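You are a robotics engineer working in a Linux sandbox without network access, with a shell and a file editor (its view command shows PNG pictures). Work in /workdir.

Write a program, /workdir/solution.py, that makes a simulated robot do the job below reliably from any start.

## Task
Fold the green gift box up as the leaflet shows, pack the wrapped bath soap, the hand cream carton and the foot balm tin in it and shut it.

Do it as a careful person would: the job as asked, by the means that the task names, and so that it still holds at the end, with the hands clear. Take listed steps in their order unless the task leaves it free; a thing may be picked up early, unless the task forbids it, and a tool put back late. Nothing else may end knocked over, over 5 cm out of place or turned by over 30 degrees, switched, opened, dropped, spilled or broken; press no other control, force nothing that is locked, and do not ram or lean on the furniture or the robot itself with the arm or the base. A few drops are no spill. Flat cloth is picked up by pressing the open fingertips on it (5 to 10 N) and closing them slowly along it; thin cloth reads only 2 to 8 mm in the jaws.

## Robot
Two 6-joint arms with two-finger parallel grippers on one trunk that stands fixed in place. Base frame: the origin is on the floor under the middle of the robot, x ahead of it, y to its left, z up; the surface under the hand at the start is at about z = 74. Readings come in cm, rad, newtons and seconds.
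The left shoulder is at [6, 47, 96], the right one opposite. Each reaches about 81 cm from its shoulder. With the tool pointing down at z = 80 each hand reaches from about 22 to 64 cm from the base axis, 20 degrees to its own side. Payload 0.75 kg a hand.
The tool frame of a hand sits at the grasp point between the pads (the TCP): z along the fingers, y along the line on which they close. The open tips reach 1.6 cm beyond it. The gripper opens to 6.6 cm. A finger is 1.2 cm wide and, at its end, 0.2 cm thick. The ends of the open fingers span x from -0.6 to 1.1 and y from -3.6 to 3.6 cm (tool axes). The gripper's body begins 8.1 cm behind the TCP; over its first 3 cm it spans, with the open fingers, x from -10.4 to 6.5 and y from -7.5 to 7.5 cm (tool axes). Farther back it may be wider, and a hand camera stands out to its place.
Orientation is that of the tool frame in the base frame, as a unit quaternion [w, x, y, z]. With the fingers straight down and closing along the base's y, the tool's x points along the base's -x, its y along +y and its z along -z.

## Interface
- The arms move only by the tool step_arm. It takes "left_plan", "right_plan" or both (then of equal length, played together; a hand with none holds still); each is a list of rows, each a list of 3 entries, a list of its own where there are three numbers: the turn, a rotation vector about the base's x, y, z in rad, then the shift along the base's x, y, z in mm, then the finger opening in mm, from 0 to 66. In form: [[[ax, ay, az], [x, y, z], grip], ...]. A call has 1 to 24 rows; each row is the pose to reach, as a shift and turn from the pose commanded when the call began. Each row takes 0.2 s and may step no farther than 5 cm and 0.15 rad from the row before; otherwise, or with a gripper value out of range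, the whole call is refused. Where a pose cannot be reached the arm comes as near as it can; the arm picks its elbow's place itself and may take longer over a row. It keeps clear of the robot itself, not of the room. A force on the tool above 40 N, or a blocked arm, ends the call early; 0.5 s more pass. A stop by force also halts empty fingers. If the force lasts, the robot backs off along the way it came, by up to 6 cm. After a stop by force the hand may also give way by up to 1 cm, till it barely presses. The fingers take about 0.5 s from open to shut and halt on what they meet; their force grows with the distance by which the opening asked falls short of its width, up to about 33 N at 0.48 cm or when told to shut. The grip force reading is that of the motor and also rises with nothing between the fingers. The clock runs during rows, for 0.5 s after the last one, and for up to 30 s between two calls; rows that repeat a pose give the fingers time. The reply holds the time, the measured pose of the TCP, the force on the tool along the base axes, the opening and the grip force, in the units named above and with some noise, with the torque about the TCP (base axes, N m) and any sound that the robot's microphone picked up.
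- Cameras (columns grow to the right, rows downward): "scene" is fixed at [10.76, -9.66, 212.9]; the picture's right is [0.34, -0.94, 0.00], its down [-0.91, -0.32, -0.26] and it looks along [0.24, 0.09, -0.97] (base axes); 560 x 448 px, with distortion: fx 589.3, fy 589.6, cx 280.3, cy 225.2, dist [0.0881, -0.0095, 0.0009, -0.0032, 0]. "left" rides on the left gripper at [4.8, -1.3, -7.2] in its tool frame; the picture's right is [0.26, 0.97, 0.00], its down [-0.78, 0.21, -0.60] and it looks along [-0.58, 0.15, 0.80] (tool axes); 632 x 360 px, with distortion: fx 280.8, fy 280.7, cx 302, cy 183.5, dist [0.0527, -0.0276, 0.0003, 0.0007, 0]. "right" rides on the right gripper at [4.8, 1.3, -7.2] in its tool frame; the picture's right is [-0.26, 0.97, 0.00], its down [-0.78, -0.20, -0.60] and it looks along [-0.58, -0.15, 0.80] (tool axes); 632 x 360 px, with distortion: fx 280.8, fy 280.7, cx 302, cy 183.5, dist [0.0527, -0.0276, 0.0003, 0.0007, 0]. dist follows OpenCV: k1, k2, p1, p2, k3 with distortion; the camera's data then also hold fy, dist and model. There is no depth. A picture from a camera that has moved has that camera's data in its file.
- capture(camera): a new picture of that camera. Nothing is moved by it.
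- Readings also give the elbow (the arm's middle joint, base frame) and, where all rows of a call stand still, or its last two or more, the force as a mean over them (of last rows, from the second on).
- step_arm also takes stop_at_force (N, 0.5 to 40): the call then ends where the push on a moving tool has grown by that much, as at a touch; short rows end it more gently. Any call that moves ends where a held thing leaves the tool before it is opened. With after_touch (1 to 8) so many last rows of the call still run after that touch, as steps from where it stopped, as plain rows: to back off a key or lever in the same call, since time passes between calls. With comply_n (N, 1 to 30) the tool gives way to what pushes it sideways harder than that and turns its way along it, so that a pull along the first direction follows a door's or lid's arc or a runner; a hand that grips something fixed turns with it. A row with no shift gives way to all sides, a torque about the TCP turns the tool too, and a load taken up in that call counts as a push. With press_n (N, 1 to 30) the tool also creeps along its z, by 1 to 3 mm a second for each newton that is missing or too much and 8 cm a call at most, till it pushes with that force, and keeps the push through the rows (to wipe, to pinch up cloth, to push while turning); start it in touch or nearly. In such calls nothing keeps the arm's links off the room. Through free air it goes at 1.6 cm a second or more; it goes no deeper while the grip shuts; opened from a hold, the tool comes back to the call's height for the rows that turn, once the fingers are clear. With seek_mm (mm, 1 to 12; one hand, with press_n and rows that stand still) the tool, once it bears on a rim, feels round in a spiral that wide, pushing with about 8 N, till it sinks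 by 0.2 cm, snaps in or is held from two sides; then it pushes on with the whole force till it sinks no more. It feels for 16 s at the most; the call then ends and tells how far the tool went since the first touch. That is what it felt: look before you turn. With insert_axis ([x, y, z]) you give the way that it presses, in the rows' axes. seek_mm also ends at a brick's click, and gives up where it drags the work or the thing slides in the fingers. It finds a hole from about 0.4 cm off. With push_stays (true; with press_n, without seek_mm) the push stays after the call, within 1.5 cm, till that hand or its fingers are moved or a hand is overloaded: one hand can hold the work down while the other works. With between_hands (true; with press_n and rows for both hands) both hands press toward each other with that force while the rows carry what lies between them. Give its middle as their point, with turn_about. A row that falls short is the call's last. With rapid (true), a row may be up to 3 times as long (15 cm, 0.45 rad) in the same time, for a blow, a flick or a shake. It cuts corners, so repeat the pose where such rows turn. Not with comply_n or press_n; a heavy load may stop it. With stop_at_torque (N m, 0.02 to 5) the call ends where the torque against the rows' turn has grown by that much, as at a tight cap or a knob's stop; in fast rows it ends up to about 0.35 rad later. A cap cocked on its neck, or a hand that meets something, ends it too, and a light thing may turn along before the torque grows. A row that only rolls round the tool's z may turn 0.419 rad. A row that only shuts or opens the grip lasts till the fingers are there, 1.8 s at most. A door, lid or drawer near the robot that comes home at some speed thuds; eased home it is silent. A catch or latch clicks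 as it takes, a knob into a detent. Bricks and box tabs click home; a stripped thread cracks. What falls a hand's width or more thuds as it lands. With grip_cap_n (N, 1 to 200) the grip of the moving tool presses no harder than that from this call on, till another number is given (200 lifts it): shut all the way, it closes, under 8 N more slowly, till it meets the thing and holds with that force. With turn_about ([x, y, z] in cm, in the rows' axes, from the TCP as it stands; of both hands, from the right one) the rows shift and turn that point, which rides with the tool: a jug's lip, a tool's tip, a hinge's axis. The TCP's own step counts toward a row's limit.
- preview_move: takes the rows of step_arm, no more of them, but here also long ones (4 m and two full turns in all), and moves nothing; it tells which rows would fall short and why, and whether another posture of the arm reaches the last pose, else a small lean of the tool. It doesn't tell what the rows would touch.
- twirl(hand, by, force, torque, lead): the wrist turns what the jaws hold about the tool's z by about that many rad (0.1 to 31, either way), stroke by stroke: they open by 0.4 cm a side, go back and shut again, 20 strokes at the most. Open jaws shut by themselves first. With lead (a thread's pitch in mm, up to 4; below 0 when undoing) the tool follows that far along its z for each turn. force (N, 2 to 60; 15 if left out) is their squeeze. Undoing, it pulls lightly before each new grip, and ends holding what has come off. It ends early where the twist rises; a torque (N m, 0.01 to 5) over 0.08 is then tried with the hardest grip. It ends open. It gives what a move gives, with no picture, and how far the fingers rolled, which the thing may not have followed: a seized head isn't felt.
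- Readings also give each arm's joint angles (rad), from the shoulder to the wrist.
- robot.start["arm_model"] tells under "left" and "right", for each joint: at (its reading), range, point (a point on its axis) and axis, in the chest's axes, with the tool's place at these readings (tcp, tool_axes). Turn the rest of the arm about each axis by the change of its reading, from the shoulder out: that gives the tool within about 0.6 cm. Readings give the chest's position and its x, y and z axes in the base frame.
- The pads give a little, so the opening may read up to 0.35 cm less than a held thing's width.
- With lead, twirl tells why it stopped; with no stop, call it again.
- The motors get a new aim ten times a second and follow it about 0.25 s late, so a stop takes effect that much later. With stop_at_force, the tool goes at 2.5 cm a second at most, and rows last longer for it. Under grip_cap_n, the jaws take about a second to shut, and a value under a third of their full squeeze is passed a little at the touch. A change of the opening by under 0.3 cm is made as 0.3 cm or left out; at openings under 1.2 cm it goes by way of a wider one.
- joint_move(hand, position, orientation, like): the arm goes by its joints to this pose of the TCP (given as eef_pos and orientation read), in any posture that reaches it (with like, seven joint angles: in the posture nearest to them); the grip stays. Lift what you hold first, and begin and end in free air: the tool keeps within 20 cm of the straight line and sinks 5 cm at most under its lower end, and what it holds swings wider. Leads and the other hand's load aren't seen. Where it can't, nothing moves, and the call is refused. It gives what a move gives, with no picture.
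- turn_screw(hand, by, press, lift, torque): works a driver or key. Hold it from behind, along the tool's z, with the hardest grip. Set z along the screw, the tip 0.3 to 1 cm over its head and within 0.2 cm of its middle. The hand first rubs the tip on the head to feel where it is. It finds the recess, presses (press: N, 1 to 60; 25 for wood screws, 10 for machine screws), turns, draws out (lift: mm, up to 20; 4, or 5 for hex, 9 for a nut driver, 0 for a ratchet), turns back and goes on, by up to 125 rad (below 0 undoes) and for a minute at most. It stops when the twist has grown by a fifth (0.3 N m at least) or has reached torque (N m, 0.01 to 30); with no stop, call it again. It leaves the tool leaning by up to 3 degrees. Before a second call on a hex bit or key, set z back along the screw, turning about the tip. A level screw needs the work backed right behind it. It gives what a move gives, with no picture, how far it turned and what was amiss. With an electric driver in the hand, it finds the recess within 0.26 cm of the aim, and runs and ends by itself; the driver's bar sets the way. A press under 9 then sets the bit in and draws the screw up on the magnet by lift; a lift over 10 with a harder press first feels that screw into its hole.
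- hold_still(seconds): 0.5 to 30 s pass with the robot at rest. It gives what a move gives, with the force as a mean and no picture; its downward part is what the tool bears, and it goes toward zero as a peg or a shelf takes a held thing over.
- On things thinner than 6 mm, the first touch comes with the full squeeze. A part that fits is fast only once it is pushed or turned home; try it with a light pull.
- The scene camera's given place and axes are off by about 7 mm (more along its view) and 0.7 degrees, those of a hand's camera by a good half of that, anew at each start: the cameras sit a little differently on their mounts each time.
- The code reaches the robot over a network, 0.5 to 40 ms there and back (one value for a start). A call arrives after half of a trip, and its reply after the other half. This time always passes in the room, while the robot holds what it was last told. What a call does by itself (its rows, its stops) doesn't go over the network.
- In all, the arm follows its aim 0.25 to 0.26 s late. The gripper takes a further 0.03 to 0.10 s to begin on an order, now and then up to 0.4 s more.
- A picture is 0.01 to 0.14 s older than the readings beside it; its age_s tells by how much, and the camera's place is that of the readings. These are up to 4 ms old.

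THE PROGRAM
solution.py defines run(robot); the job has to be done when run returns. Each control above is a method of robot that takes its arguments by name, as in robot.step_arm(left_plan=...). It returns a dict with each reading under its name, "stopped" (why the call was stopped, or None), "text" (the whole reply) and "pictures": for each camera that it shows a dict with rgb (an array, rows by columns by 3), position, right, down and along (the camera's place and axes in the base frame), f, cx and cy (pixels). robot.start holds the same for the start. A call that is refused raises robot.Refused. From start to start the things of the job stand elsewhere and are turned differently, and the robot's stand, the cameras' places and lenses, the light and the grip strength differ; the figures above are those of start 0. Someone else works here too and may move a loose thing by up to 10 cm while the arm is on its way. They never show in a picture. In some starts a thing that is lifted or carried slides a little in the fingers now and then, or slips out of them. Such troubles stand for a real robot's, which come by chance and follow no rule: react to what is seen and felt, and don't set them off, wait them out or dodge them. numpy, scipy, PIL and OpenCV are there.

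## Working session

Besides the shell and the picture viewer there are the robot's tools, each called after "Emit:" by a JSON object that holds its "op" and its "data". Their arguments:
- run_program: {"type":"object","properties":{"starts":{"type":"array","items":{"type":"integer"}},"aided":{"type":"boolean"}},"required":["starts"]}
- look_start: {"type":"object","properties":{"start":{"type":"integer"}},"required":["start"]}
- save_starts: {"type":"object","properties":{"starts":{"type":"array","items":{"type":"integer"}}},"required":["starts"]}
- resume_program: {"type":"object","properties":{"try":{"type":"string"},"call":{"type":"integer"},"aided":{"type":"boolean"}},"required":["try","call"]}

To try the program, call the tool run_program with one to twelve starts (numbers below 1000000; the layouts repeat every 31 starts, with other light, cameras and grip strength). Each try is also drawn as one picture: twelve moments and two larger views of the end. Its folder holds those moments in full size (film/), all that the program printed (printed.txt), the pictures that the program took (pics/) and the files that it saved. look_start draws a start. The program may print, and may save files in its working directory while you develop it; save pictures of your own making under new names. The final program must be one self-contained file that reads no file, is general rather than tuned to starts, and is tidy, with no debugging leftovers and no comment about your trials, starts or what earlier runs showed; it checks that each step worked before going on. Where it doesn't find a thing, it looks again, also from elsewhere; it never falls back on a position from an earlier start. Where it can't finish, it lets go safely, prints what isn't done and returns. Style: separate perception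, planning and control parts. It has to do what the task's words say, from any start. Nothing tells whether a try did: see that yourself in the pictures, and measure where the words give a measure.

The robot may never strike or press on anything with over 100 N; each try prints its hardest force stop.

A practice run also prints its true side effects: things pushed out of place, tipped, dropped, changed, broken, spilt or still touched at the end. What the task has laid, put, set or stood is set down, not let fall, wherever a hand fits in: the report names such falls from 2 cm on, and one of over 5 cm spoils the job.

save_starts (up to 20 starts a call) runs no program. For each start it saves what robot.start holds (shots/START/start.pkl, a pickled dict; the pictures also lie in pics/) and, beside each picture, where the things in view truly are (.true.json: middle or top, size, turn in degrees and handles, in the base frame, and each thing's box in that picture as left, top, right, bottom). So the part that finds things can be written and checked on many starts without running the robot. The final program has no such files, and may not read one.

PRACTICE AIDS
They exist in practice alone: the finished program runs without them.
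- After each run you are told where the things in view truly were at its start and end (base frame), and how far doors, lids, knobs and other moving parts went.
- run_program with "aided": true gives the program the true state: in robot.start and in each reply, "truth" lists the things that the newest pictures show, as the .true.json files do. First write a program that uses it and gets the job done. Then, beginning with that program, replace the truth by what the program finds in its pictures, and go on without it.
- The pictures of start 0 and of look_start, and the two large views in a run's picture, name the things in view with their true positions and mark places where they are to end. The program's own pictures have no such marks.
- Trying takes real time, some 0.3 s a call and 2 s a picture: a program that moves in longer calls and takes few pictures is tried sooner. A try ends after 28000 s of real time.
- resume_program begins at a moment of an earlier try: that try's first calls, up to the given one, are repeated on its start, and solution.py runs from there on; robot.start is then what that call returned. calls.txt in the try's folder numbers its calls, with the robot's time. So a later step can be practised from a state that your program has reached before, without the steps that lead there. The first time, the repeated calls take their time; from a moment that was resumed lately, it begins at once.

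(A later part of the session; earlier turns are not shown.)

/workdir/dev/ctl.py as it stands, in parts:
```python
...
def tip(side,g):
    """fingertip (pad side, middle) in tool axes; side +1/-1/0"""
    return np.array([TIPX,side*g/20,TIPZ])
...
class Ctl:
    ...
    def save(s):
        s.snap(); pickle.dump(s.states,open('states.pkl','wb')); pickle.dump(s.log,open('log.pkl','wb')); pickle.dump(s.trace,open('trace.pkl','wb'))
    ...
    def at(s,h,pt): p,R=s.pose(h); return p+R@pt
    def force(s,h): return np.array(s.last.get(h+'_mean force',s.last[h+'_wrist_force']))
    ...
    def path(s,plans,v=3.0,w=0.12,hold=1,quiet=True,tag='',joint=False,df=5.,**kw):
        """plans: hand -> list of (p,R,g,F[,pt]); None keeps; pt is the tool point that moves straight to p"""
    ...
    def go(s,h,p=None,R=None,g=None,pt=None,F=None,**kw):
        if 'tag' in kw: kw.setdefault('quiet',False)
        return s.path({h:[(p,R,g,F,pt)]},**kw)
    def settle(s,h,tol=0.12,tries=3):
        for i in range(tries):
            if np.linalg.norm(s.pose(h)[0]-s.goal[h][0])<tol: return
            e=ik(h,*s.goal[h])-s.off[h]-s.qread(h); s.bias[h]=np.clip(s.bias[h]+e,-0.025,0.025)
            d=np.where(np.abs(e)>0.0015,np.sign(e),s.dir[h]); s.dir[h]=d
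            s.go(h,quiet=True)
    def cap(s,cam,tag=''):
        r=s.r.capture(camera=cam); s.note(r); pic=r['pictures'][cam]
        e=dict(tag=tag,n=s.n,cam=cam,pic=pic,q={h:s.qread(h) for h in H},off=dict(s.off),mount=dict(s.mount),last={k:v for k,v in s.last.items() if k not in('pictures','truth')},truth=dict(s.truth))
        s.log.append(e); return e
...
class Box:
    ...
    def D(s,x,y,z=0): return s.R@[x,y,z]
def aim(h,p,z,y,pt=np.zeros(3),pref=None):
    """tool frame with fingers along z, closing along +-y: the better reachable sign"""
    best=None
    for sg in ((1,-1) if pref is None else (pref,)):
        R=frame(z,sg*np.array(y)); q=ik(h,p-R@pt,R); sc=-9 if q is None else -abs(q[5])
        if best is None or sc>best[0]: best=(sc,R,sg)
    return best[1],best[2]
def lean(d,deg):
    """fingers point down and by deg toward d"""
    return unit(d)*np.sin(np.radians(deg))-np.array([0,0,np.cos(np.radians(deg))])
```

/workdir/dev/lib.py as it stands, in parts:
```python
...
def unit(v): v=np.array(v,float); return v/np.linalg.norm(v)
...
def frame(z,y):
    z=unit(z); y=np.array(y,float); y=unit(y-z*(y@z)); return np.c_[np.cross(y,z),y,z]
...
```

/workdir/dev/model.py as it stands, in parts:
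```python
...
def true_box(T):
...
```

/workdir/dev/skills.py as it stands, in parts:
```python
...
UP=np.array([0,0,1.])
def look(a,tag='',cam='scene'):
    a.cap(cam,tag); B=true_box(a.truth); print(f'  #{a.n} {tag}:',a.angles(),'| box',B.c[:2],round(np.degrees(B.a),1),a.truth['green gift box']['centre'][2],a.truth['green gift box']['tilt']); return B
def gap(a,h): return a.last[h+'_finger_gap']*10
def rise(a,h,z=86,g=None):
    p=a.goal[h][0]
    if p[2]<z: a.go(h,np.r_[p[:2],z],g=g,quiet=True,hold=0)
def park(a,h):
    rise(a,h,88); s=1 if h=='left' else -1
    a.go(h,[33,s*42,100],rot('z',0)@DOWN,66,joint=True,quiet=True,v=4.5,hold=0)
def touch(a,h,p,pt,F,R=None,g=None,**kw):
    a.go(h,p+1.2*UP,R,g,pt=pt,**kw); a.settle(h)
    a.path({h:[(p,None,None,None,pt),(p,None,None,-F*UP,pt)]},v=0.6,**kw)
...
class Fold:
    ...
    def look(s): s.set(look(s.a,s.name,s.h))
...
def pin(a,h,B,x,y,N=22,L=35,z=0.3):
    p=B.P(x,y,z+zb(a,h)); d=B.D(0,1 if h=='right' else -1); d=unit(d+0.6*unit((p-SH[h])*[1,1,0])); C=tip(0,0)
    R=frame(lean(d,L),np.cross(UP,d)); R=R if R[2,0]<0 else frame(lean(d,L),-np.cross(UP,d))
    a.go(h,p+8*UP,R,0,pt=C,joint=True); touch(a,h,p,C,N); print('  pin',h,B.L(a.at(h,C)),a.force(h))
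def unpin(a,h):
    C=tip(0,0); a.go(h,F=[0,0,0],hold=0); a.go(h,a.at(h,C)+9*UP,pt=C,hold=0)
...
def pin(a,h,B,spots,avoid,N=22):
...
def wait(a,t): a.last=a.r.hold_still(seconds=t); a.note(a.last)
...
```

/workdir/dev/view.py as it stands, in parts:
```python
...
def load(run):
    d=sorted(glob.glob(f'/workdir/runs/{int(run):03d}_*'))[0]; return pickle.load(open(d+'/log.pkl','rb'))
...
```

Emit:
{"op": "resume_program", "data": {"try": "032_start26", "call": 231, "aided": true}}

```text
start 26: the program ran to its end; ended at 512 s after 103 calls; force stops 0; side effects: none; picture: runs/045_start26/film.png
truly, at the start (base frame, cm): green gift box middle [43.5, 16.5, 74.1], turned 0.0 degrees; wrapped bath soap middle [48.9, -17.0, 75.1], turned -152.0 degrees; green gift box inside top [43.5, 16.7, 74.3], turned 0.0 degrees; hand cream carton middle [35.0, -32.4, 75.1], turned 73.0 degrees; foot balm tin middle [38.2, -21.6, 75.1], turned 2.0 degrees; green gift box left front ear middle [31.2, 5.3, 74.1], turned to -0.0 degrees (shut 90.0, open 0.0); green gift box left side middle [31.2, 16.6, 74.1], turned to 0.0 degrees (shut 90.0, open 0.0); green gift box front wall middle [43.5, 5.2, 74.1], turned to -0.0 degrees (shut 90.0, open 0.0); green gift box wall top middle [43.4, 2.2, 74.1], turned to -0.0 degrees (shut 90.0, open 0.0); green gift box inner wall middle [43.4, -0.8, 74.1], turned to -0.0 degrees (shut 90.0, open 0.0); green gift box left back ear middle [31.3, 27.9, 74.1], turned to 0.0 degrees (shut 90.0, open 0.0); green gift box back wall middle [43.6, 27.8, 74.1], turned to -0.0 degrees (shut 90.0, open 0.0); green gift box right front ear middle [55.8, 5.1, 74.1], turned to -0.0 degrees (shut 90.0, open 0.0); green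 gift box right side middle [55.9, 16.4, 74.1], turned to 0.0 degrees (shut 90.0, open 0.0); green gift box right back ear middle [55.9, 27.7, 74.1], turned to 0.0 degrees (shut 90.0, open 0.0); green gift box left lid wing middle [32.5, 39.1, 74.1], turned to 0.0 degrees (shut 90.0, open 0.0)
truly, at the end (base frame, cm): green gift box middle [37.1, 1.0, 74.2], turned 0.0 degrees; wrapped bath soap middle [51.6, -31.6, 75.1], turned -90.0 degrees; green gift box inside top [37.1, 1.1, 74.3], turned 0.0 degrees; hand cream carton middle [35.0, -32.4, 75.1], turned 73.0 degrees; green gift box front wall middle [37.0, -10.4, 74.2], turned to 0.0 degrees (shut 90.0, open 0.0); green gift box wall top middle [37.0, -13.3, 74.2], turned to 0.6 degrees (shut 90.0, open 0.0); green gift box left front ear middle [30.1, -7.3, 77.1], turned to 90.9 degrees (shut 90.0, open 0.0); green gift box right front ear middle [44.0, -7.3, 77.1], turned to 90.4 degrees (shut 90.0, open 0.0); green gift box inner wall middle [37.0, -16.3, 74.2], turned to 0.0 degrees (shut 90.0, open 0.0); green gift box left side middle [27.2, 1.0, 76.8], turned to 84.9 degrees (shut 90.0, open 0.0); green gift box right side middle [47.0, 1.0, 76.8], turned to 84.4 degrees (shut 90.0, open 0.0); green gift box left back ear middle [30.1, 9.2, 77.1], turned to 92.3 degrees (shut 90.0, open 0.0); green gift box right back ear middle [44.1, 9.2, 77.1], turned to 90.7 degrees (shut 90.0, open 0.0); green gift box back wall middle [37.1, 12.3, 74.2], turned to -0.2 degrees (shut 90.0, open 0.0); green gift box lid flap middle [37.1, 33.4, 74.2], turned to 0.0 degrees (shut 90.0, open 0.0); green gift box lid middle [37.1, 23.1, 74.1], turned to 0.1 degrees (shut 90.0, open 0.0)
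truly, parts that move: green gift box left front ear turns from 90 (shut) to 0 (open) degrees: -0 at the start, -0 to 154.8 on the way, 90.9 at the end; green gift box left side turns from 90 (shut) to 0 (open) degrees: 0 at the start, 0 to 86.9 on the way, 84.9 at the end; green gift box front wall turns from 90 (shut) to 0 (open) degrees: -0 at the start, -0.1 to 0.4 on the way, 0 at the end; green gift box wall top turns from 90 (shut) to 0 (open) degrees: -0 at the start, -0.1 to 0.6 on the way, 0.6 at the end; green gift box inner wall turns from 90 (shut) to 0 (open) degrees: -0 at the start, -0 to -0 on the way, 0 at the end; green gift box left back ear turns from 90 (shut) to 0 (open) degrees: 0 at the start, 0 to 158.6 on the way, 92.3 at the end; green gift box back wall turns from 90 (shut) to 0 (open) degrees: -0 at the start, -0.8 to 0.3 on the way, -0.2 at the end; green gift box right front ear turns from 90 (shut) to 0 (open) degrees: -0 at the start, -0 to 156.5 on the way, 90.4 at the end
  #233 start: lbe=77 lfe=82 ls=83 rbe=84 rfe=69 rs=84 | box [37.1  6.7] -5.6 74.1 0
#238 grasp r d[-0.12  0.02 -0.07] r[-0.   0.2 -0.4] F[ 0. -0.  2.] g5.18/11.7 
#252 grasp r d[-0.18 -0.06 -0.1 ] r[-0.2  0.1 -0. ] F[-2. -2.  2.] g4.75/12.7 
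  #262 moved: lbe=77 lfe=82 ls=83 rbe=84 rfe=69 rs=84 | box [37.1  6.7] -5.6 74.1 0
  #273 carried: lbe=77 lfe=82 ls=83 rbe=84 rfe=69 rs=84 | box [37.3  1. ] -0.3 74.2 0
  pin left (0, 11.5, 0, 30, 270, np.float64(6.0)) [-0.22 11.72  0.5 ] [-2.2  1.1 23.3]
    287 end lbe=77 lfe=82? ls=83? rbe=84 rfe=156 rs=87 [ 8.41 -4.37  3.21] 2.9 [-6. -6. -0.] [37.2  0.8] -0.7
  #289 right front ear: lbe=77 lfe=82 ls=83? rbe=84 rfe=90 rs=84 | box [37.2  0.8] -0.8 74.1 0
    297 end lbe=77 lfe=155 ls=86 rbe=84 rfe=90? rs=84? [-8.12 -5.14  3.21] 3.2 [ 0. -2.  0.] [37.2  0.8] -0.8
  #299 left front ear: lbe=77 lfe=91 ls=85 rbe=84 rfe=90 rs=84? | box [37.2  0.8] -0.9 74.1 0
  pin right (0, -11.5, 0, 30, 90, np.float64(6.0)) [ -0.   -11.52   0.36] [ 2.3 -0.8 24.7]
    317 end lbe=77 lfe=91 ls=85 rbe=156 rfe=90 rs=86 [8.24 4.27 3.75] 2.9 [-8.  6. -0.] [37.  1.] 0.1
  #319 right back ear: lbe=77 lfe=91 ls=85 rbe=91 rfe=90 rs=84 | box [37.  1.] 0.1 74.2 0
    327 end bw=-1 lbe=159 lfe=91 ls=87 rbe=91 rfe=90 rs=84 wt=1 [-8.71  4.78  3.65] 2.5 [-1. -1. -2.] [37.1  1. ] -0.3
  #329 left back ear: lbe=92 lfe=91 ls=85 rbe=91 rfe=90 rs=84 wt=1 | box [37.1  1. ] -0.2 74.2 0
  #334 end: lbe=92 lfe=91 ls=85 rbe=91 rfe=90 rs=84 wt=1 | box [37.1  1. ] -0.1 74.2 0
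```

```bash
cd /workdir; cat >> dev/skills.py <<'E'
class Front:
    def __init__(s,a,B,X=0):
        s.a,s.B,s.X,s.h=a,B,X,'right'; s.u=B.D(0,1); _,s.sg=aim(s.h,B.P(X,-10,3),lean(s.u,30),s.u); s.z=a.mem.get('zf',0.1)
    def R(s,l): return frame(lean(s.u,l),s.sg*s.u)
    def Q(s,g): return tip(-s.sg,g)
    def P(s,g): return tip(s.sg,g)
    def W(s,y,k): return s.B.P(s.X,y,k+s.z)
    def st(s,tag):
        a,h=s.a,s.h; a.cap(h,tag); b=true_box(a.truth); T=a.truth; g=gap(a,h)
        print('   ',a.n,tag,[round(T[k]['now']) for k in('front wall','wall top','inner wall','left side','right side','left front ear','right front ear')],b.L(a.at(h,s.Q(g)))[1:].round(1),b.L(a.at(h,s.P(g)))[1:].round(1),round(g),a.last[h+'_grasp_force'],a.force(h).round(),b.c[:2],round(np.degrees(b.a),1))
    def lift(s):
        a,h,u,Q,W=s.a,s.h,s.u,s.Q,s.W
        p=W(-20.6,0); a.go(h,p+6*UP,s.R(20),66,pt=Q(66),joint=True); touch(a,h,p,Q(66),4); s.z=a.mem['zf']=a.at(h,Q(66))[2]-74
        a.go(h,W(-19.55,0),pt=Q(66),F=-2*UP+8*u,v=0.4,df=2)
        def arc(t):
            t=np.radians(t); y,k=-14.3-5.3*np.cos(t),5.3*np.sin(t); d=unit([-8.65-y,-k*0.7])
            return (W(y,k),None,None,s.B.D(0,*d)*9,Q(66))
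        a.path({h:[arc(t) for t in np.r_[np.arange(2,26,2.5),np.arange(27,59,3)]]},hold=5); s.st('arc')
        a.path({h:[(None,None,None,[0,0,0]),(W(-21,3),None,None,None,Q(66)),(W(-21.5,1.5),s.R(42),45,None,Q(45)),(W(-20.5,0.2),None,None,None,Q(45))]}); a.settle(h); s.st('low')
    def take(s):
        a,h,u,Q,W=s.a,s.h,s.u,s.Q,s.W
        a.path({h:[(W(-18.6,0.25),None,None,None,Q(45)),(W(-17.1,3),None,None,4*UP+2*u,Q(45))]},v=0.6)
        a.path({h:[(W(-17.1,3.2),None,g,None,Q(g+2)) for g in (36,27,18,9,0)]},hold=3,grip_cap_n=200); s.st('grip')
    def crease(s):
        a,h,u=s.a,s.h,s.u
        def pt(fw,be,r):
            d=lambda t:np.array([-np.cos(np.radians(t)),np.sin(np.radians(t))]); return np.array([-8.65,0.14])+5.3*d(fw)+0.67*d(fw+be/2)+r*d(fw+be)
        def held(fw,be,Fy,Fz): return (s.W(*pt(fw,be,3.6)),s.R(np.clip(90-fw-be,-20,42)),0,Fy*u-Fz*UP,tip(0,0))
        K=np.array([(15,30,2,-3),(8,60,6,3),(4,90,6,7),(4,120,4,9),(30,70,2,-4),(60,45,5,-3)],float)
        for k0,k1 in zip(K,K[1:]):
            a.path({h:[held(*(k0+(k1-k0)*t)) for t in np.linspace(0.15,1,7)]},hold=2); s.st('held')
        a.path({h:[held(*(K[-1]+(np.array([30,45,0,0])-K[-1])*t)) for t in np.linspace(0.2,1,5)]}); a.go(h,g=40); a.go(h,a.goal[h][0]-4*a.goal[h][1][:,2]); s.st('free')
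    def roll(s):
        a,h,u,P,W=s.a,s.h,s.u,s.P,s.W
        a.go(h,W(-19,12),s.R(48),50,pt=P(50)); a.go(h,W(-17,6.8),pt=P(50))
        a.path({h:[(W(y,k),None,None,F*u,P(50)) for y,k,F in [(-13,7.5,0),(-10,8,2)]]},v=0.8); s.st('up')
        def pose(y,k,yq,zq,Fy,Fz):
            L=min(np.degrees(np.arctan2(k-zq,y-yq)),48); g=min(np.hypot(k-zq,y-yq)*10,55)
            return (W(y,k),s.R(max(L,0)),g,Fy*u-Fz*UP,P(g))
        K=np.array([(-10,8,-13.3,4.3,2,0),(-7.5,8,-11,4,4,2),(-5.7,6.9,-9.6,3.6,5,7),(-5.3,5.4,-9.4,3.3,4,13),(-5.9,3.8,-9.4,2.8,3,14),(-7,2.5,-9.3,2.3,4,10),(-8.2,2,-9.2,2,5,5)])
        for k0,k1 in zip(K,K[1:]):
            a.path({h:[pose(*(k0+(k1-k0)*t)) for t in np.linspace(0.2,1,5)]},grip_cap_n=200); s.st('roll')
            if a.last['stopped'] or a.truth['front wall']['now']>95: return
        a.go(h,g=0,hold=3,tag='shut'); s.st('shut')
        a.go(h,W(-8.32,2.3),pt=tip(0,0),F=10*u-5*UP,tag='in'); s.st('in')
E
cat > solution.py <<'E'
import sys; sys.path.insert(0,'/workdir/dev')
from skills import *
def run(robot):
  a=Ctl(robot,('045',334))
  try:
    B=true_box(a.truth); f=Front(a,B)
    pin(a,'left',B,[(0,3)],[(B.P(0,-8.8,2.5)-f.R(5)@f.Q(g),f.R(5),g) for g in(10,45)],N=23)
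    f.lift(); f.take(); f.crease(); f.roll()
    a.go('right',g=25,F=[0,0,0]); f.st('open')
  finally: a.save()
E
```

```text
(no output)
```

Emit:
{"op": "resume_program", "data": {"try": "045_start26", "call": 334, "aided": true}}

```text
start 26: the program ran to its end; ended at 583 s after 58 calls; force stops 0; side effects: gb box is still touched; gb box inner is still touched; picture: runs/046_start26/film.png
truly, at the start (base frame, cm): green gift box middle [43.5, 16.5, 74.1], turned 0.0 degrees; wrapped bath soap middle [48.9, -17.0, 75.1], turned -152.0 degrees; green gift box inside top [43.5, 16.7, 74.3], turned 0.0 degrees; hand cream carton middle [35.0, -32.4, 75.1], turned 73.0 degrees; foot balm tin middle [38.2, -21.6, 75.1], turned 2.0 degrees; green gift box left front ear middle [31.2, 5.3, 74.1], turned to -0.0 degrees (shut 90.0, open 0.0); green gift box left side middle [31.2, 16.6, 74.1], turned to 0.0 degrees (shut 90.0, open 0.0); green gift box front wall middle [43.5, 5.2, 74.1], turned to -0.0 degrees (shut 90.0, open 0.0); green gift box wall top middle [43.4, 2.2, 74.1], turned to -0.0 degrees (shut 90.0, open 0.0); green gift box inner wall middle [43.4, -0.8, 74.1], turned to -0.0 degrees (shut 90.0, open 0.0); green gift box left back ear middle [31.3, 27.9, 74.1], turned to 0.0 degrees (shut 90.0, open 0.0); green gift box back wall middle [43.6, 27.8, 74.1], turned to -0.0 degrees (shut 90.0, open 0.0); green gift box right front ear middle [55.8, 5.1, 74.1], turned to -0.0 degrees (shut 90.0, open 0.0); green gift box right side middle [55.9, 16.4, 74.1], turned to 0.0 degrees (shut 90.0, open 0.0); green gift box right back ear middle [55.9, 27.7, 74.1], turned to 0.0 degrees (shut 90.0, open 0.0); green gift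 box left lid wing middle [32.5, 39.1, 74.1], turned to 0.0 degrees (shut 90.0, open 0.0)
truly, at the end (base frame, cm): green gift box middle [37.0, 0.9, 74.1], turned 0.0 degrees; wrapped bath soap middle [51.6, -31.6, 75.1], turned -90.0 degrees; green gift box inside top [37.0, 1.1, 74.3], turned 0.0 degrees; foot balm tin middle [43.9, -38.1, 75.1], turned 3.0 degrees; green gift box inner wall middle [37.0, -6.2, 77.5], turned to 100.0 degrees (shut 90.0, open 0.0); green gift box front wall middle [37.0, -7.8, 76.8], turned to 88.6 degrees (shut 90.0, open 0.0); green gift box wall top middle [37.0, -7.6, 79.7], turned to 56.6 degrees (shut 90.0, open 0.0); green gift box left front ear middle [30.2, -7.5, 76.9], turned to 89.5 degrees (shut 90.0, open 0.0); green gift box right front ear middle [43.9, -7.5, 76.9], turned to 89.5 degrees (shut 90.0, open 0.0); green gift box back wall middle [37.0, 12.2, 74.1], turned to -0.0 degrees (shut 90.0, open 0.0); green gift box right back ear middle [43.9, 9.2, 76.9], turned to 90.3 degrees (shut 90.0, open 0.0); green gift box left back ear middle [30.2, 9.1, 76.9], turned to 91.9 degrees (shut 90.0, open 0.0); green gift box right side middle [46.8, 0.9, 76.8], turned to 87.2 degrees (shut 90.0, open 0.0); green gift box left side middle [27.3, 0.9, 76.8], turned to 87.2 degrees (shut 90.0, open 0.0); green gift box lid middle [37.0, 23.0, 74.1], turned to 0.0 degrees (shut 90.0, open 0.0); green gift box right lid wing middle [48.3, 23.4, 74.2], turned to 0.1 degrees (shut 90.0, open 0.0)
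truly, parts that move: green gift box left front ear turns from 90 (shut) to 0 (open) degrees: -0 at the start, -0 to 154.8 on the way, 89.5 at the end; green gift box left side turns from 90 (shut) to 0 (open) degrees: 0 at the start, 0 to 91.5 on the way, 87.2 at the end; green gift box front wall turns from 90 (shut) to 0 (open) degrees: -0 at the start, -0.1 to 90.4 on the way, 88.6 at the end; green gift box wall top turns from 90 (shut) to 0 (open) degrees: -0 at the start, -0.1 to 80 on the way, 56.6 at the end; green gift box inner wall turns from 90 (shut) to 0 (open) degrees: -0 at the start, -0 to 117.2 on the way, 100 at the end; green gift box left back ear turns from 90 (shut) to 0 (open) degrees: 0 at the start, 0 to 158.6 on the way, 91.9 at the end; green gift box back wall turns from 90 (shut) to 0 (open) degrees: -0 at the start, -0.8 to 0.3 on the way, -0 at the end; green gift box right front ear turns from 90 (shut) to 0 (open) degrees: -0 at the start, -0 to 156.5 on the way, 89.5 at the end
  pin left (0, 3, 0, 30, 270, np.float64(-0.0)) [0.02 3.08 0.5 ] [ 3.7 -3.8 20.5]
    349 arc [0, 29, 30, 85, 84, 91, 90] [-17.2   4.8] [-11.1   7.1] 66 1.0 [-1. -9.  4.] [37.1  1.1] -0.0
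    353 low [0, 11, 11, 85, 84, 91, 90] [-20.5   0.4] [-17.2   3.4] 45 0.1 [ 2.  2. -4.] [37.1  1.1] 0.1
    356 grip [12, 19, 17, 85, 84, 91, 90] [-16.5   3.8] [-16.3   3.9] 2 24.6 [ 1. -1.  1.] [37.1  1.1] 0.1
    358 held [12, 27, 28, 85, 84, 91, 90] [-15.6   4.5] [-15.4   4.5] 2 24.9 [-2. -5.  3.] [36.9  1. ] -0.7
    360 held [5, 53, 35, 85, 84, 91, 90] [-14.2   4.2] [-14.    4.2] 2 25.4 [-1. -7.  4.] [36.9  1. ] -0.7
    362 held [0, 80, 33, 85, 84, 91, 90] [-13.    3.6] [-12.8   3.5] 2 25.1 [ -4. -10.  11.] [36.9  1. ] -0.7
    364 held [37, 46, 17, 85, 84, 91, 90] [-12.5   7. ] [-12.3   6.9] 2 25.5 [ 4.  4. -5.] [36.9  1. ] -0.7
    366 held [64, 29, 11, 85, 84, 91, 90] [-10.3   8.5] [-10.1   8.5] 2 25.0 [-2. -7. -5.] [36.9  1. ] -0.7
    370 free [29, 30, 12, 85, 84, 91, 90] [-17.7  10.1] [-13.9  11.1] 40 0.0 [-0.  1. -2.] [36.8  0.9] -1.1
    374 up [51, 53, 19, 85, 84, 91, 90] [-13.3   4.2] [-10.   8.] 50 0.0 [-2. -4.  2.] [36.8  0.9] -1.1
    376 roll [62, 62, 22, 85, 84, 91, 90] [-11.   4.] [-7.4  7.9] 53 0.0 [-2. -4.  2.] [36.8  0.9] -1.1
    378 roll [70, 75, 27, 85, 84, 91, 92] [-9.9  3. ] [-6.   6.3] 51 2.1 [-3. -5.  5.] [36.8  1. ] -1.1
    380 roll [75, 75, 40, 92, 92, 99, 100] [-9.6  3. ] [-5.5  5.1] 46 2.7 [ 1. -2. 14.] [36.8  1. ] -1.1
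    382 roll [82, 29, 94, 90, 92, 96, 100] [-9.2  3.3] [-5.5  4.5] 39 12.6 [-2. -4. 22.] [36.8  1. ] -1.1
    384 roll [87, 14, 112, 86, 92, 91, 100] [-9.   3.6] [-5.4  4.1] 36 22.1 [-4. -5. 24.] [36.8  1. ] -1.1
    386 roll [90, 15, 115, 85, 92, 90, 99] [-8.8  3.6] [-5.5  3.7] 33 19.8 [-4. -4. 21.] [36.8  1. ] -1.2
#387 shut r d[0. 0. 0.] r[0. 0. 0.] F[-3. -5. 17.] g0.83/24.9 ['stopped in row 4 (right hand): the held thing left the tool; the commanded pose is now the']
    388 shut [90, 63, 117, 88, 88, 90, 90] [-8.7  2.2] [-7.9  2.2] 8 24.9 [-3. -5. 17.] [36.8  1. ] -1.1
#389 in r d[-0.17  0.53 -0.25] r[ 0.4 -0.  -0.1] F[ -2. -10.   7.] g0.83/25.1 
    390 in [90, 62, 117, 88, 88, 90, 90] [-8.7  2.2] [-7.9  2.2] 8 25.1 [ -2. -10.   7.] [37.   1.5] -0.7
    392 open [89, 57, 100, 87, 87, 90, 90] [-9.   2.3] [-6.5  2.4] 26 0.4 [ 3.  5. -1.] [37.   0.9] 0.0
```

```bash
cd /workdir; python3 - <<'E'
s=open('dev/skills.py').read()
i=s.index("        K=np.array([(15,30,2,-3)")
s=s[:i]+'''        def via(f,K,tag,n=7,**kw):
            K=np.array(K,float)
            for k0,k1 in zip(K,K[1:]):
                a.path({h:[f(*(k0+(k1-k0)*t)) for t in np.linspace(1/n,1,n)]},**kw); s.st(tag)
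        via(held,[(15,30,2,-3),(8,60,6,2),(3,90,8,3)],'held',hold=2)
        def fork(be,Fy,Fz):
            t=np.radians(be); return (s.W(*(pt(0,be,3.6)+0.14*np.array([-np.sin(t),-np.cos(t)]))),s.R(0),22,Fy*u-Fz*UP,s.Q(22))
        via(fork,[(93,8,3),(120,8,6),(140,6,9)],'fork',hold=1); wait(a,2)
        via(fork,[(140,6,9),(88,1,0)],'back')
        a.path({h:[(s.W(*pt(0,88,3.6)),s.R(0),0,[0,0,0],tip(0,0))]},hold=3)
        via(held,[(0,88,0,0),(25,75,2,-5),(55,58,4,-5),(25,75,0,0)],'raise',hold=1)
        a.go(h,g=40); a.go(h,a.goal[h][0]-4*a.goal[h][1][:,2]); s.st('free')
    def roll(s):
        a,h,u,P,Q,W=s.a,s.h,s.u,s.P,s.Q,s.W
        def pose(y,k,L,g,Fy,Fz): return (W(y,k),s.R(L),g,Fy*u-Fz*UP,Q(g))
        a.path({h:[pose(-21,9,40,48,0,0),pose(-18.5,2,56,48,0,0)]}); a.settle(h)
        K=np.array([(-18.5,2,56,48,0,0),(-14.5,2,56,48,2,0),(-11.6,3,56,48,5,-2),(-9.1,4.2,52,52,9,0),(-9.1,3.8,30,48,7,4),(-9.05,3.3,15,41,4,11),(-9,2.8,5,27,4,10),(-8.9,2.5,0,12,6,8)])
        for k0,k1 in zip(K,K[1:]):
            a.path({h:[pose(*(k0+(k1-k0)*t)) for t in np.linspace(0.2,1,5)]},grip_cap_n=200); s.st('roll')
            if a.last['stopped'] or a.truth['front wall']['now']>95: return
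        a.go(h,g=0,hold=3,tag='shut'); s.st('shut')
        a.go(h,W(-8.32,2.3),pt=tip(0,0),F=8*u-20*UP,tag='in'); s.st('in')
'''
open('dev/skills.py','w').write(s)
E
cat > solution.py <<'E'
import sys; sys.path.insert(0,'/workdir/dev')
from skills import *
def run(robot):
  a=Ctl(robot,('046',356))
  try:
    B=true_box(a.truth); f=Front(a,B)
    f.crease(); f.roll()
    a.go('right',g=25,F=[0,0,0]); f.st('open')
  finally: a.save()
E
```

```text
(no output)
```

Emit:
{"op": "resume_program", "data": {"try": "046_start26", "call": 356, "aided": true}}

```text
start 26: the program ran to its end; ended at 587 s after 39 calls; force stops 0; side effects: gb box is still touched; gb box front is still touched; gb box inner is still touched; picture: runs/047_start26/film.png
truly, at the start (base frame, cm): green gift box middle [43.5, 16.5, 74.1], turned 0.0 degrees; wrapped bath soap middle [48.9, -17.0, 75.1], turned -152.0 degrees; green gift box inside top [43.5, 16.7, 74.3], turned 0.0 degrees; hand cream carton middle [35.0, -32.4, 75.1], turned 73.0 degrees; foot balm tin middle [38.2, -21.6, 75.1], turned 2.0 degrees; green gift box left front ear middle [31.2, 5.3, 74.1], turned to -0.0 degrees (shut 90.0, open 0.0); green gift box left side middle [31.2, 16.6, 74.1], turned to 0.0 degrees (shut 90.0, open 0.0); green gift box front wall middle [43.5, 5.2, 74.1], turned to -0.0 degrees (shut 90.0, open 0.0); green gift box wall top middle [43.4, 2.2, 74.1], turned to -0.0 degrees (shut 90.0, open 0.0); green gift box inner wall middle [43.4, -0.8, 74.1], turned to -0.0 degrees (shut 90.0, open 0.0); green gift box left back ear middle [31.3, 27.9, 74.1], turned to 0.0 degrees (shut 90.0, open 0.0); green gift box back wall middle [43.6, 27.8, 74.1], turned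 to -0.0 degrees (shut 90.0, open 0.0); green gift box right front ear middle [55.8, 5.1, 74.1], turned to -0.0 degrees (shut 90.0, open 0.0); green gift box right side middle [55.9, 16.4, 74.1], turned to 0.0 degrees (shut 90.0, open 0.0); green gift box right back ear middle [55.9, 27.7, 74.1], turned to 0.0 degrees (shut 90.0, open 0.0); green gift box left lid wing middle [32.5, 39.1, 74.1], turned to 0.0 degrees (shut 90.0, open 0.0)
truly, at the end (base frame, cm): green gift box middle [36.9, 1.0, 74.1], turned 0.0 degrees; wrapped bath soap middle [51.6, -31.6, 75.1], turned -90.0 degrees; green gift box inside top [36.9, 1.2, 74.3], turned 0.0 degrees; foot balm tin middle [43.9, -38.1, 75.1], turned 3.0 degrees; green gift box inner wall middle [36.9, -5.7, 77.1], turned to 53.8 degrees (shut 90.0, open 0.0); green gift box front wall middle [36.8, -7.7, 76.8], turned to 88.7 degrees (shut 90.0, open 0.0); green gift box wall top middle [36.9, -7.4, 79.4], turned to 97.4 degrees (shut 90.0, open 0.0); green gift box right back ear middle [43.7, 9.3, 76.8], turned to 90.6 degrees (shut 90.0, open 0.0); green gift box back wall middle [37.0, 12.4, 74.2], turned to 0.0 degrees (shut 90.0, open 0.0); green gift box left back ear middle [30.3, 9.3, 76.8], turned to 92.2 degrees (shut 90.0, open 0.0); green gift box right side middle [46.6, 1.0, 76.8], turned to 90.1 degrees (shut 90.0, open 0.0); green gift box left side middle [27.3, 1.1, 76.8], turned to 90.1 degrees (shut 90.0, open 0.0); green gift box lid middle [37.1, 23.2, 74.2], turned to -0.0 degrees (shut 90.0, open 0.0); green gift box right lid wing middle [48.3, 23.4, 74.2], turned to 0.1 degrees (shut 90.0, open 0.0); green gift box left lid wing middle [25.8, 23.6, 74.2], turned to 0.1 degrees (shut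 90.0, open 0.0); green gift box lid flap middle [37.2, 33.5, 74.2], turned to 0.0 degrees (shut 90.0, open 0.0)
truly, parts that move: green gift box left front ear turns from 90 (shut) to 0 (open) degrees: -0 at the start, -0 to 98.1 on the way, 89.5 at the end; green gift box left side turns from 90 (shut) to 0 (open) degrees: 0 at the start, 0 to 90.1 on the way, 90.1 at the end; green gift box front wall turns from 90 (shut) to 0 (open) degrees: -0 at the start, -0.1 to 90.9 on the way, 88.7 at the end; green gift box wall top turns from 90 (shut) to 0 (open) degrees: -0 at the start, -0 to 119.2 on the way, 97.4 at the end; green gift box inner wall turns from 90 (shut) to 0 (open) degrees: -0 at the start, -0 to 53.8 on the way, 53.8 at the end; green gift box left back ear turns from 90 (shut) to 0 (open) degrees: 0 at the start, 0 to 92.3 on the way, 92.2 at the end; green gift box back wall turns from 90 (shut) to 0 (open) degrees: -0 at the start, -0.2 to 2 on the way, 0 at the end; green gift box right front ear turns from 90 (shut) to 0 (open) degrees: -0 at the start, -0 to 97.4 on the way, 89.5 at the end
    358 held [13, 27, 27, 85, 84, 91, 90] [-15.6   4.5] [-15.4   4.6] 2 25.0 [-2. -6.  3.] [36.9  1. ] -0.5
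    360 held [7, 56, 31, 85, 84, 91, 90] [-14.1   4.4] [-13.9   4.4] 2 24.9 [ -3. -10.   4.] [36.9  1. ] -0.5
    362 fork [6, 94, 28, 85, 84, 91, 90] [-12.3   3.5] [-10.    3.5] 23 1.8 [-1. -8.  3.] [36.9  1. ] -0.5
    364 fork [2, 117, 27, 85, 84, 91, 90] [-11.5   2.5] [-9.2  2.5] 22 0.9 [-2. -6.  4.] [36.9  1. ] -0.5
    367 back [6, 68, 14, 85, 84, 91, 90] [-14.3   4.1] [-12.1   4.1] 22 0.1 [ 4.  4. -2.] [36.9  1. ] -0.4
    370 raise [42, 44, 11, 85, 84, 91, 90] [-12.3   7.2] [-12.1   7.1] 2 24.8 [-4. -4. -7.] [36.9  1. ] -0.5
    372 raise [67, 31, 8, 85, 84, 91, 90] [-9.6  9. ] [-9.4  8.9] 2 24.8 [-5. -7. -7.] [36.9  1. ] -0.4
    374 raise [31, 56, 12, 85, 84, 91, 90] [-12.8   6.3] [-12.6   6.3] 2 25.2 [ 3.  6. -3.] [36.9  1. ] -0.4
    377 free [31, 56, 12, 85, 84, 91, 90] [-14.5  10.5] [-10.6   9.8] 40 0.0 [-0. -0. -2.] [36.9  1. ] -0.4
    383 roll [36, 71, 13, 85, 84, 91, 90] [-14.3   2.3] [-11.6   6.3] 48 0.2 [-1. -2.  1.] [36.9  1.1] -0.5
    385 roll [55, 70, 15, 85, 84, 91, 90] [-11.2   3.6] [-8.5  7.6] 48 0.7 [-1. -4. -3.] [36.9  1.1] -0.5
    387 roll [91, 62, 14, 85, 85, 98, 97] [-8.7  4.4] [-5.5  8.6] 52 1.7 [-2. -5. -5.] [36.9  1.1] -0.4
    389 roll [90, 68, 15, 85, 85, 96, 97] [-8.8  3.9] [-4.6  6.3] 49 0.3 [-1. -4.  3.] [36.9  1.1] -0.4
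    391 roll [88, 97, 29, 90, 90, 90, 90] [-9.2  2.5] [-5.2  3.5] 41 1.5 [-0. -2.  5.] [36.9  1.1] -0.4
#392  r d[0. 0. 0.] r[0. 0. 0.] F[-1.  1.  3.] g2.84/1.0 ['stopped in row 6 (right hand): the held thing left the tool; the commanded pose is now the']
    393 roll [89, 97, 52, 90, 90, 90, 90] [-9.   2.2] [-6.1  2.4] 28 1.0 [-1.  1.  3.] [36.9  1.1] -0.4
    395 open [89, 97, 54, 90, 90, 90, 90] [-8.7  2.2] [-6.2  2.4] 26 3.8 [2. 1. 6.] [36.9  1. ] -0.4
```

```bash
cd /workdir; python3 - <<'E'
import pickle,sys
sys.path.insert(0,'dev')
from skills import *
st=pickle.load(open('runs/047_start26/states.pkl','rb'))
s=pickle.loads(st[392]); print(s['last']['text'].split('\n')[-1], '|', s['last']['stopped'], list(s['last'].keys()))
st=pickle.load(open('runs/038_start26/states.pkl','rb'))
s=pickle.loads(st[255]); print(s['last']['text'].split('\n')[-1], '|', s['last']['stopped'])
E
cat > solution.py <<'E'
import sys; sys.path.insert(0,'/workdir/dev')
from skills import *
def run(robot):
  a=Ctl(robot,('047',395)); h='right'
  try:
    B=true_box(a.truth); f=Front(a,B); u=f.u
    for g in(20,14,8,0):
        a.go(h,f.W(-8.9,2.4),f.R(0),g,pt=f.Q(max(g,9)),F=5*u-3*UP,hold=2,tag='pinch'); print(a.last['text'].split('\n')[-1]); f.st('pinch')
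    a.go(h,g=30,F=[0,0,0]); f.st('open'); rise(a,h,88); unpin(a,'left'); park(a,h); look(a,'end')
  finally: a.save()
E
```

```text
stopped in row 6 (right hand): the held thing left the tool; the commanded pose is now the measured one | stopped in row 6 (right hand): the held thing left the tool; the commanded pose is now the measured one ['stopped', 'text', 't', 'left_eef_pos', 'left_orientation', 'left_wrist_force', 'left_moment', 'left_finger_gap', 'left_grasp_force', 'left_joint angles', 'left_elbow', 'right_eef_pos', 'right_orientation', 'right_wrist_force', 'right_moment', 'right_finger_gap', 'right_grasp_force', 'right_joint angles', 'right_elbow', "right joints allow a turn about the tool's z of", 'chest position', 'chest axes', 'stops so far', 'stopped in row 6 (right hand)']
stopped in row 4 (right hand): the force on the tool passed its limit at 48 N (the readings are from after the stop); the commanded pose is now the measured one | stopped in row 4 (right hand): the force on the tool passed its limit at 48 N (the readings are from after the stop); the commanded pose is now the measured one
```

Emit:
{"op": "resume_program", "data": {"try": "047_start26", "call": 395, "aided": true}}

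```text
start 26: the program ran to its end; ended at 600 s after 15 calls; force stops 0; side effects: none; picture: runs/048_start26/film.png
truly, at the start (base frame, cm): green gift box middle [43.5, 16.5, 74.1], turned 0.0 degrees; wrapped bath soap middle [48.9, -17.0, 75.1], turned -152.0 degrees; green gift box inside top [43.5, 16.7, 74.3], turned 0.0 degrees; hand cream carton middle [35.0, -32.4, 75.1], turned 73.0 degrees; foot balm tin middle [38.2, -21.6, 75.1], turned 2.0 degrees; green gift box left front ear middle [31.2, 5.3, 74.1], turned to -0.0 degrees (shut 90.0, open 0.0); green gift box left side middle [31.2, 16.6, 74.1], turned to 0.0 degrees (shut 90.0, open 0.0); green gift box front wall middle [43.5, 5.2, 74.1], turned to -0.0 degrees (shut 90.0, open 0.0); green gift box wall top middle [43.4, 2.2, 74.1], turned to -0.0 degrees (shut 90.0, open 0.0); green gift box inner wall middle [43.4, -0.8, 74.1], turned to -0.0 degrees (shut 90.0, open 0.0); green gift box left back ear middle [31.3, 27.9, 74.1], turned to 0.0 degrees (shut 90.0, open 0.0); green gift box back wall middle [43.6, 27.8, 74.1], turned to -0.0 degrees (shut 90.0, open 0.0); green gift box right front ear middle [55.8, 5.1, 74.1], turned to -0.0 degrees (shut 90.0, open 0.0); green gift box right side middle [55.9, 16.4, 74.1], turned to 0.0 degrees (shut 90.0, open 0.0); green gift box right back ear middle [55.9, 27.7, 74.1], turned to 0.0 degrees (shut 90.0, open 0.0); green gift box left lid wing middle [32.5, 39.1, 74.1], turned to 0.0 degrees (shut 90.0, open 0.0)
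truly, at the end (base frame, cm): green gift box middle [37.2, 0.0, 74.1], turned 1.0 degrees; wrapped bath soap middle [51.6, -31.6, 75.1], turned -90.0 degrees; green gift box inside top [37.2, 0.2, 74.3], turned 1.0 degrees; hand cream carton middle [35.0, -32.4, 75.1], turned 73.0 degrees; foot balm tin middle [43.9, -38.1, 75.1], turned 3.0 degrees; green gift box right side middle [47.1, 0.2, 76.8], turned to 84.5 degrees (shut 90.0, open 0.0); green gift box right back ear middle [44.1, 8.4, 77.1], turned to 90.3 degrees (shut 90.0, open 0.0); green gift box inner wall middle [37.4, -9.4, 80.1], turned to 35.1 degrees (shut 90.0, open 0.0); green gift box right front ear middle [44.3, -8.3, 77.1], turned to 88.4 degrees (shut 90.0, open 0.0); green gift box left back ear middle [30.2, 8.2, 77.1], turned to 92.0 degrees (shut 90.0, open 0.0); green gift box wall top middle [37.4, -11.9, 78.5], turned to 65.9 degrees (shut 90.0, open 0.0); green gift box front wall middle [37.4, -10.3, 76.2], turned to 50.2 degrees (shut 90.0, open 0.0); green gift box back wall middle [37.1, 11.4, 74.1], turned to -0.0 degrees (shut 90.0, open 0.0); green gift box left side middle [27.4, -0.1, 76.8], turned to 84.9 degrees (shut 90.0, open 0.0); green gift box lid middle [37.0, 22.2, 74.1], turned to 0.0 degrees (shut 90.0, open 0.0); green gift box right lid wing middle [48.2, 22.6, 74.2], turned to 0.1 degrees (shut 90.0, open 0.0)
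truly, parts that move: green gift box left front ear turns from 90 (shut) to 0 (open) degrees: -0 at the start, -0 to 98.1 on the way, 88.5 at the end; green gift box left side turns from 90 (shut) to 0 (open) degrees: 0 at the start, 0 to 90.1 on the way, 84.9 at the end; green gift box front wall turns from 90 (shut) to 0 (open) degrees: -0 at the start, -0 to 90.9 on the way, 50.2 at the end; green gift box wall top turns from 90 (shut) to 0 (open) degrees: -0 at the start, -0 to 119.2 on the way, 65.9 at the end; green gift box inner wall turns from 90 (shut) to 0 (open) degrees: -0 at the start, -0 to 64.9 on the way, 35.1 at the end; green gift box left back ear turns from 90 (shut) to 0 (open) degrees: 0 at the start, 0 to 92.3 on the way, 92 at the end; green gift box back wall turns from 90 (shut) to 0 (open) degrees: -0 at the start, -0 to 2 on the way, -0 at the end; green gift box right front ear turns from 90 (shut) to 0 (open) degrees: -0 at the start, -0 to 97.4 on the way, 88.4 at the end
#396 pinch r d[0. 0. 0.] r[0. 0. 0.] F[-5. -9.  3.] g2.02/23.8 ['stopped in row 4 (right hand): the held thing left the tool; the commanded pose is now the']
stopped in row 4 (right hand): the held thing left the tool; the commanded pose is now the measured one
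    397 pinch [89, 97, 63, 90, 90, 90, 90] [-8.8  2.3] [-6.8  2.3] 20 23.8 [-5. -9.  3.] [37.1  1.2] 0.1
#398 pinch r d[-0.53  0.6  -0.26] r[0.6 0.2 0.3] F[ 4.  4. -2.] g2.02/24.6 
stops so far: 1, the hardest at 40 N
    399 pinch [89, 96, 64, 90, 90, 90, 90] [-8.8  2.3] [-6.8  2.3] 20 24.6 [ 4.  4. -2.] [37.1  1.2] 0.0
#400 pinch r d[-0.58  0.81 -0.24] r[0.7 0.1 0.3] F[ 4.  5. -3.] g1.98/24.5 
stops so far: 1, the hardest at 40 N
    401 pinch [89, 96, 64, 90, 90, 90, 90] [-8.8  2.3] [-6.8  2.3] 20 24.5 [ 4.  5. -3.] [37.1  1.2] 0.0
#402 pinch r d[-0.59  0.81 -0.22] r[0.7 0.1 0.3] F[ 3.  3. -2.] g1.98/23.9 
stops so far: 1, the hardest at 40 N
    403 pinch [89, 96, 65, 90, 90, 90, 90] [-8.8  2.3] [-6.8  2.3] 20 23.9 [ 3.  3. -2.] [37.1  1.2] 0.0
    405 open [89, 96, 52, 90, 90, 90, 90] [-9.1  2.6] [-6.   2.6] 30 0.6 [ 3.  3. -1.] [37.2  0.6] 0.4
  #410 end: fw=50 iw=35 lbe=92 lfe=88? ls=85 rbe=90 rfe=88 rs=84 wt=66 | box [37.2  0. ] 0.7 74.1 0
```

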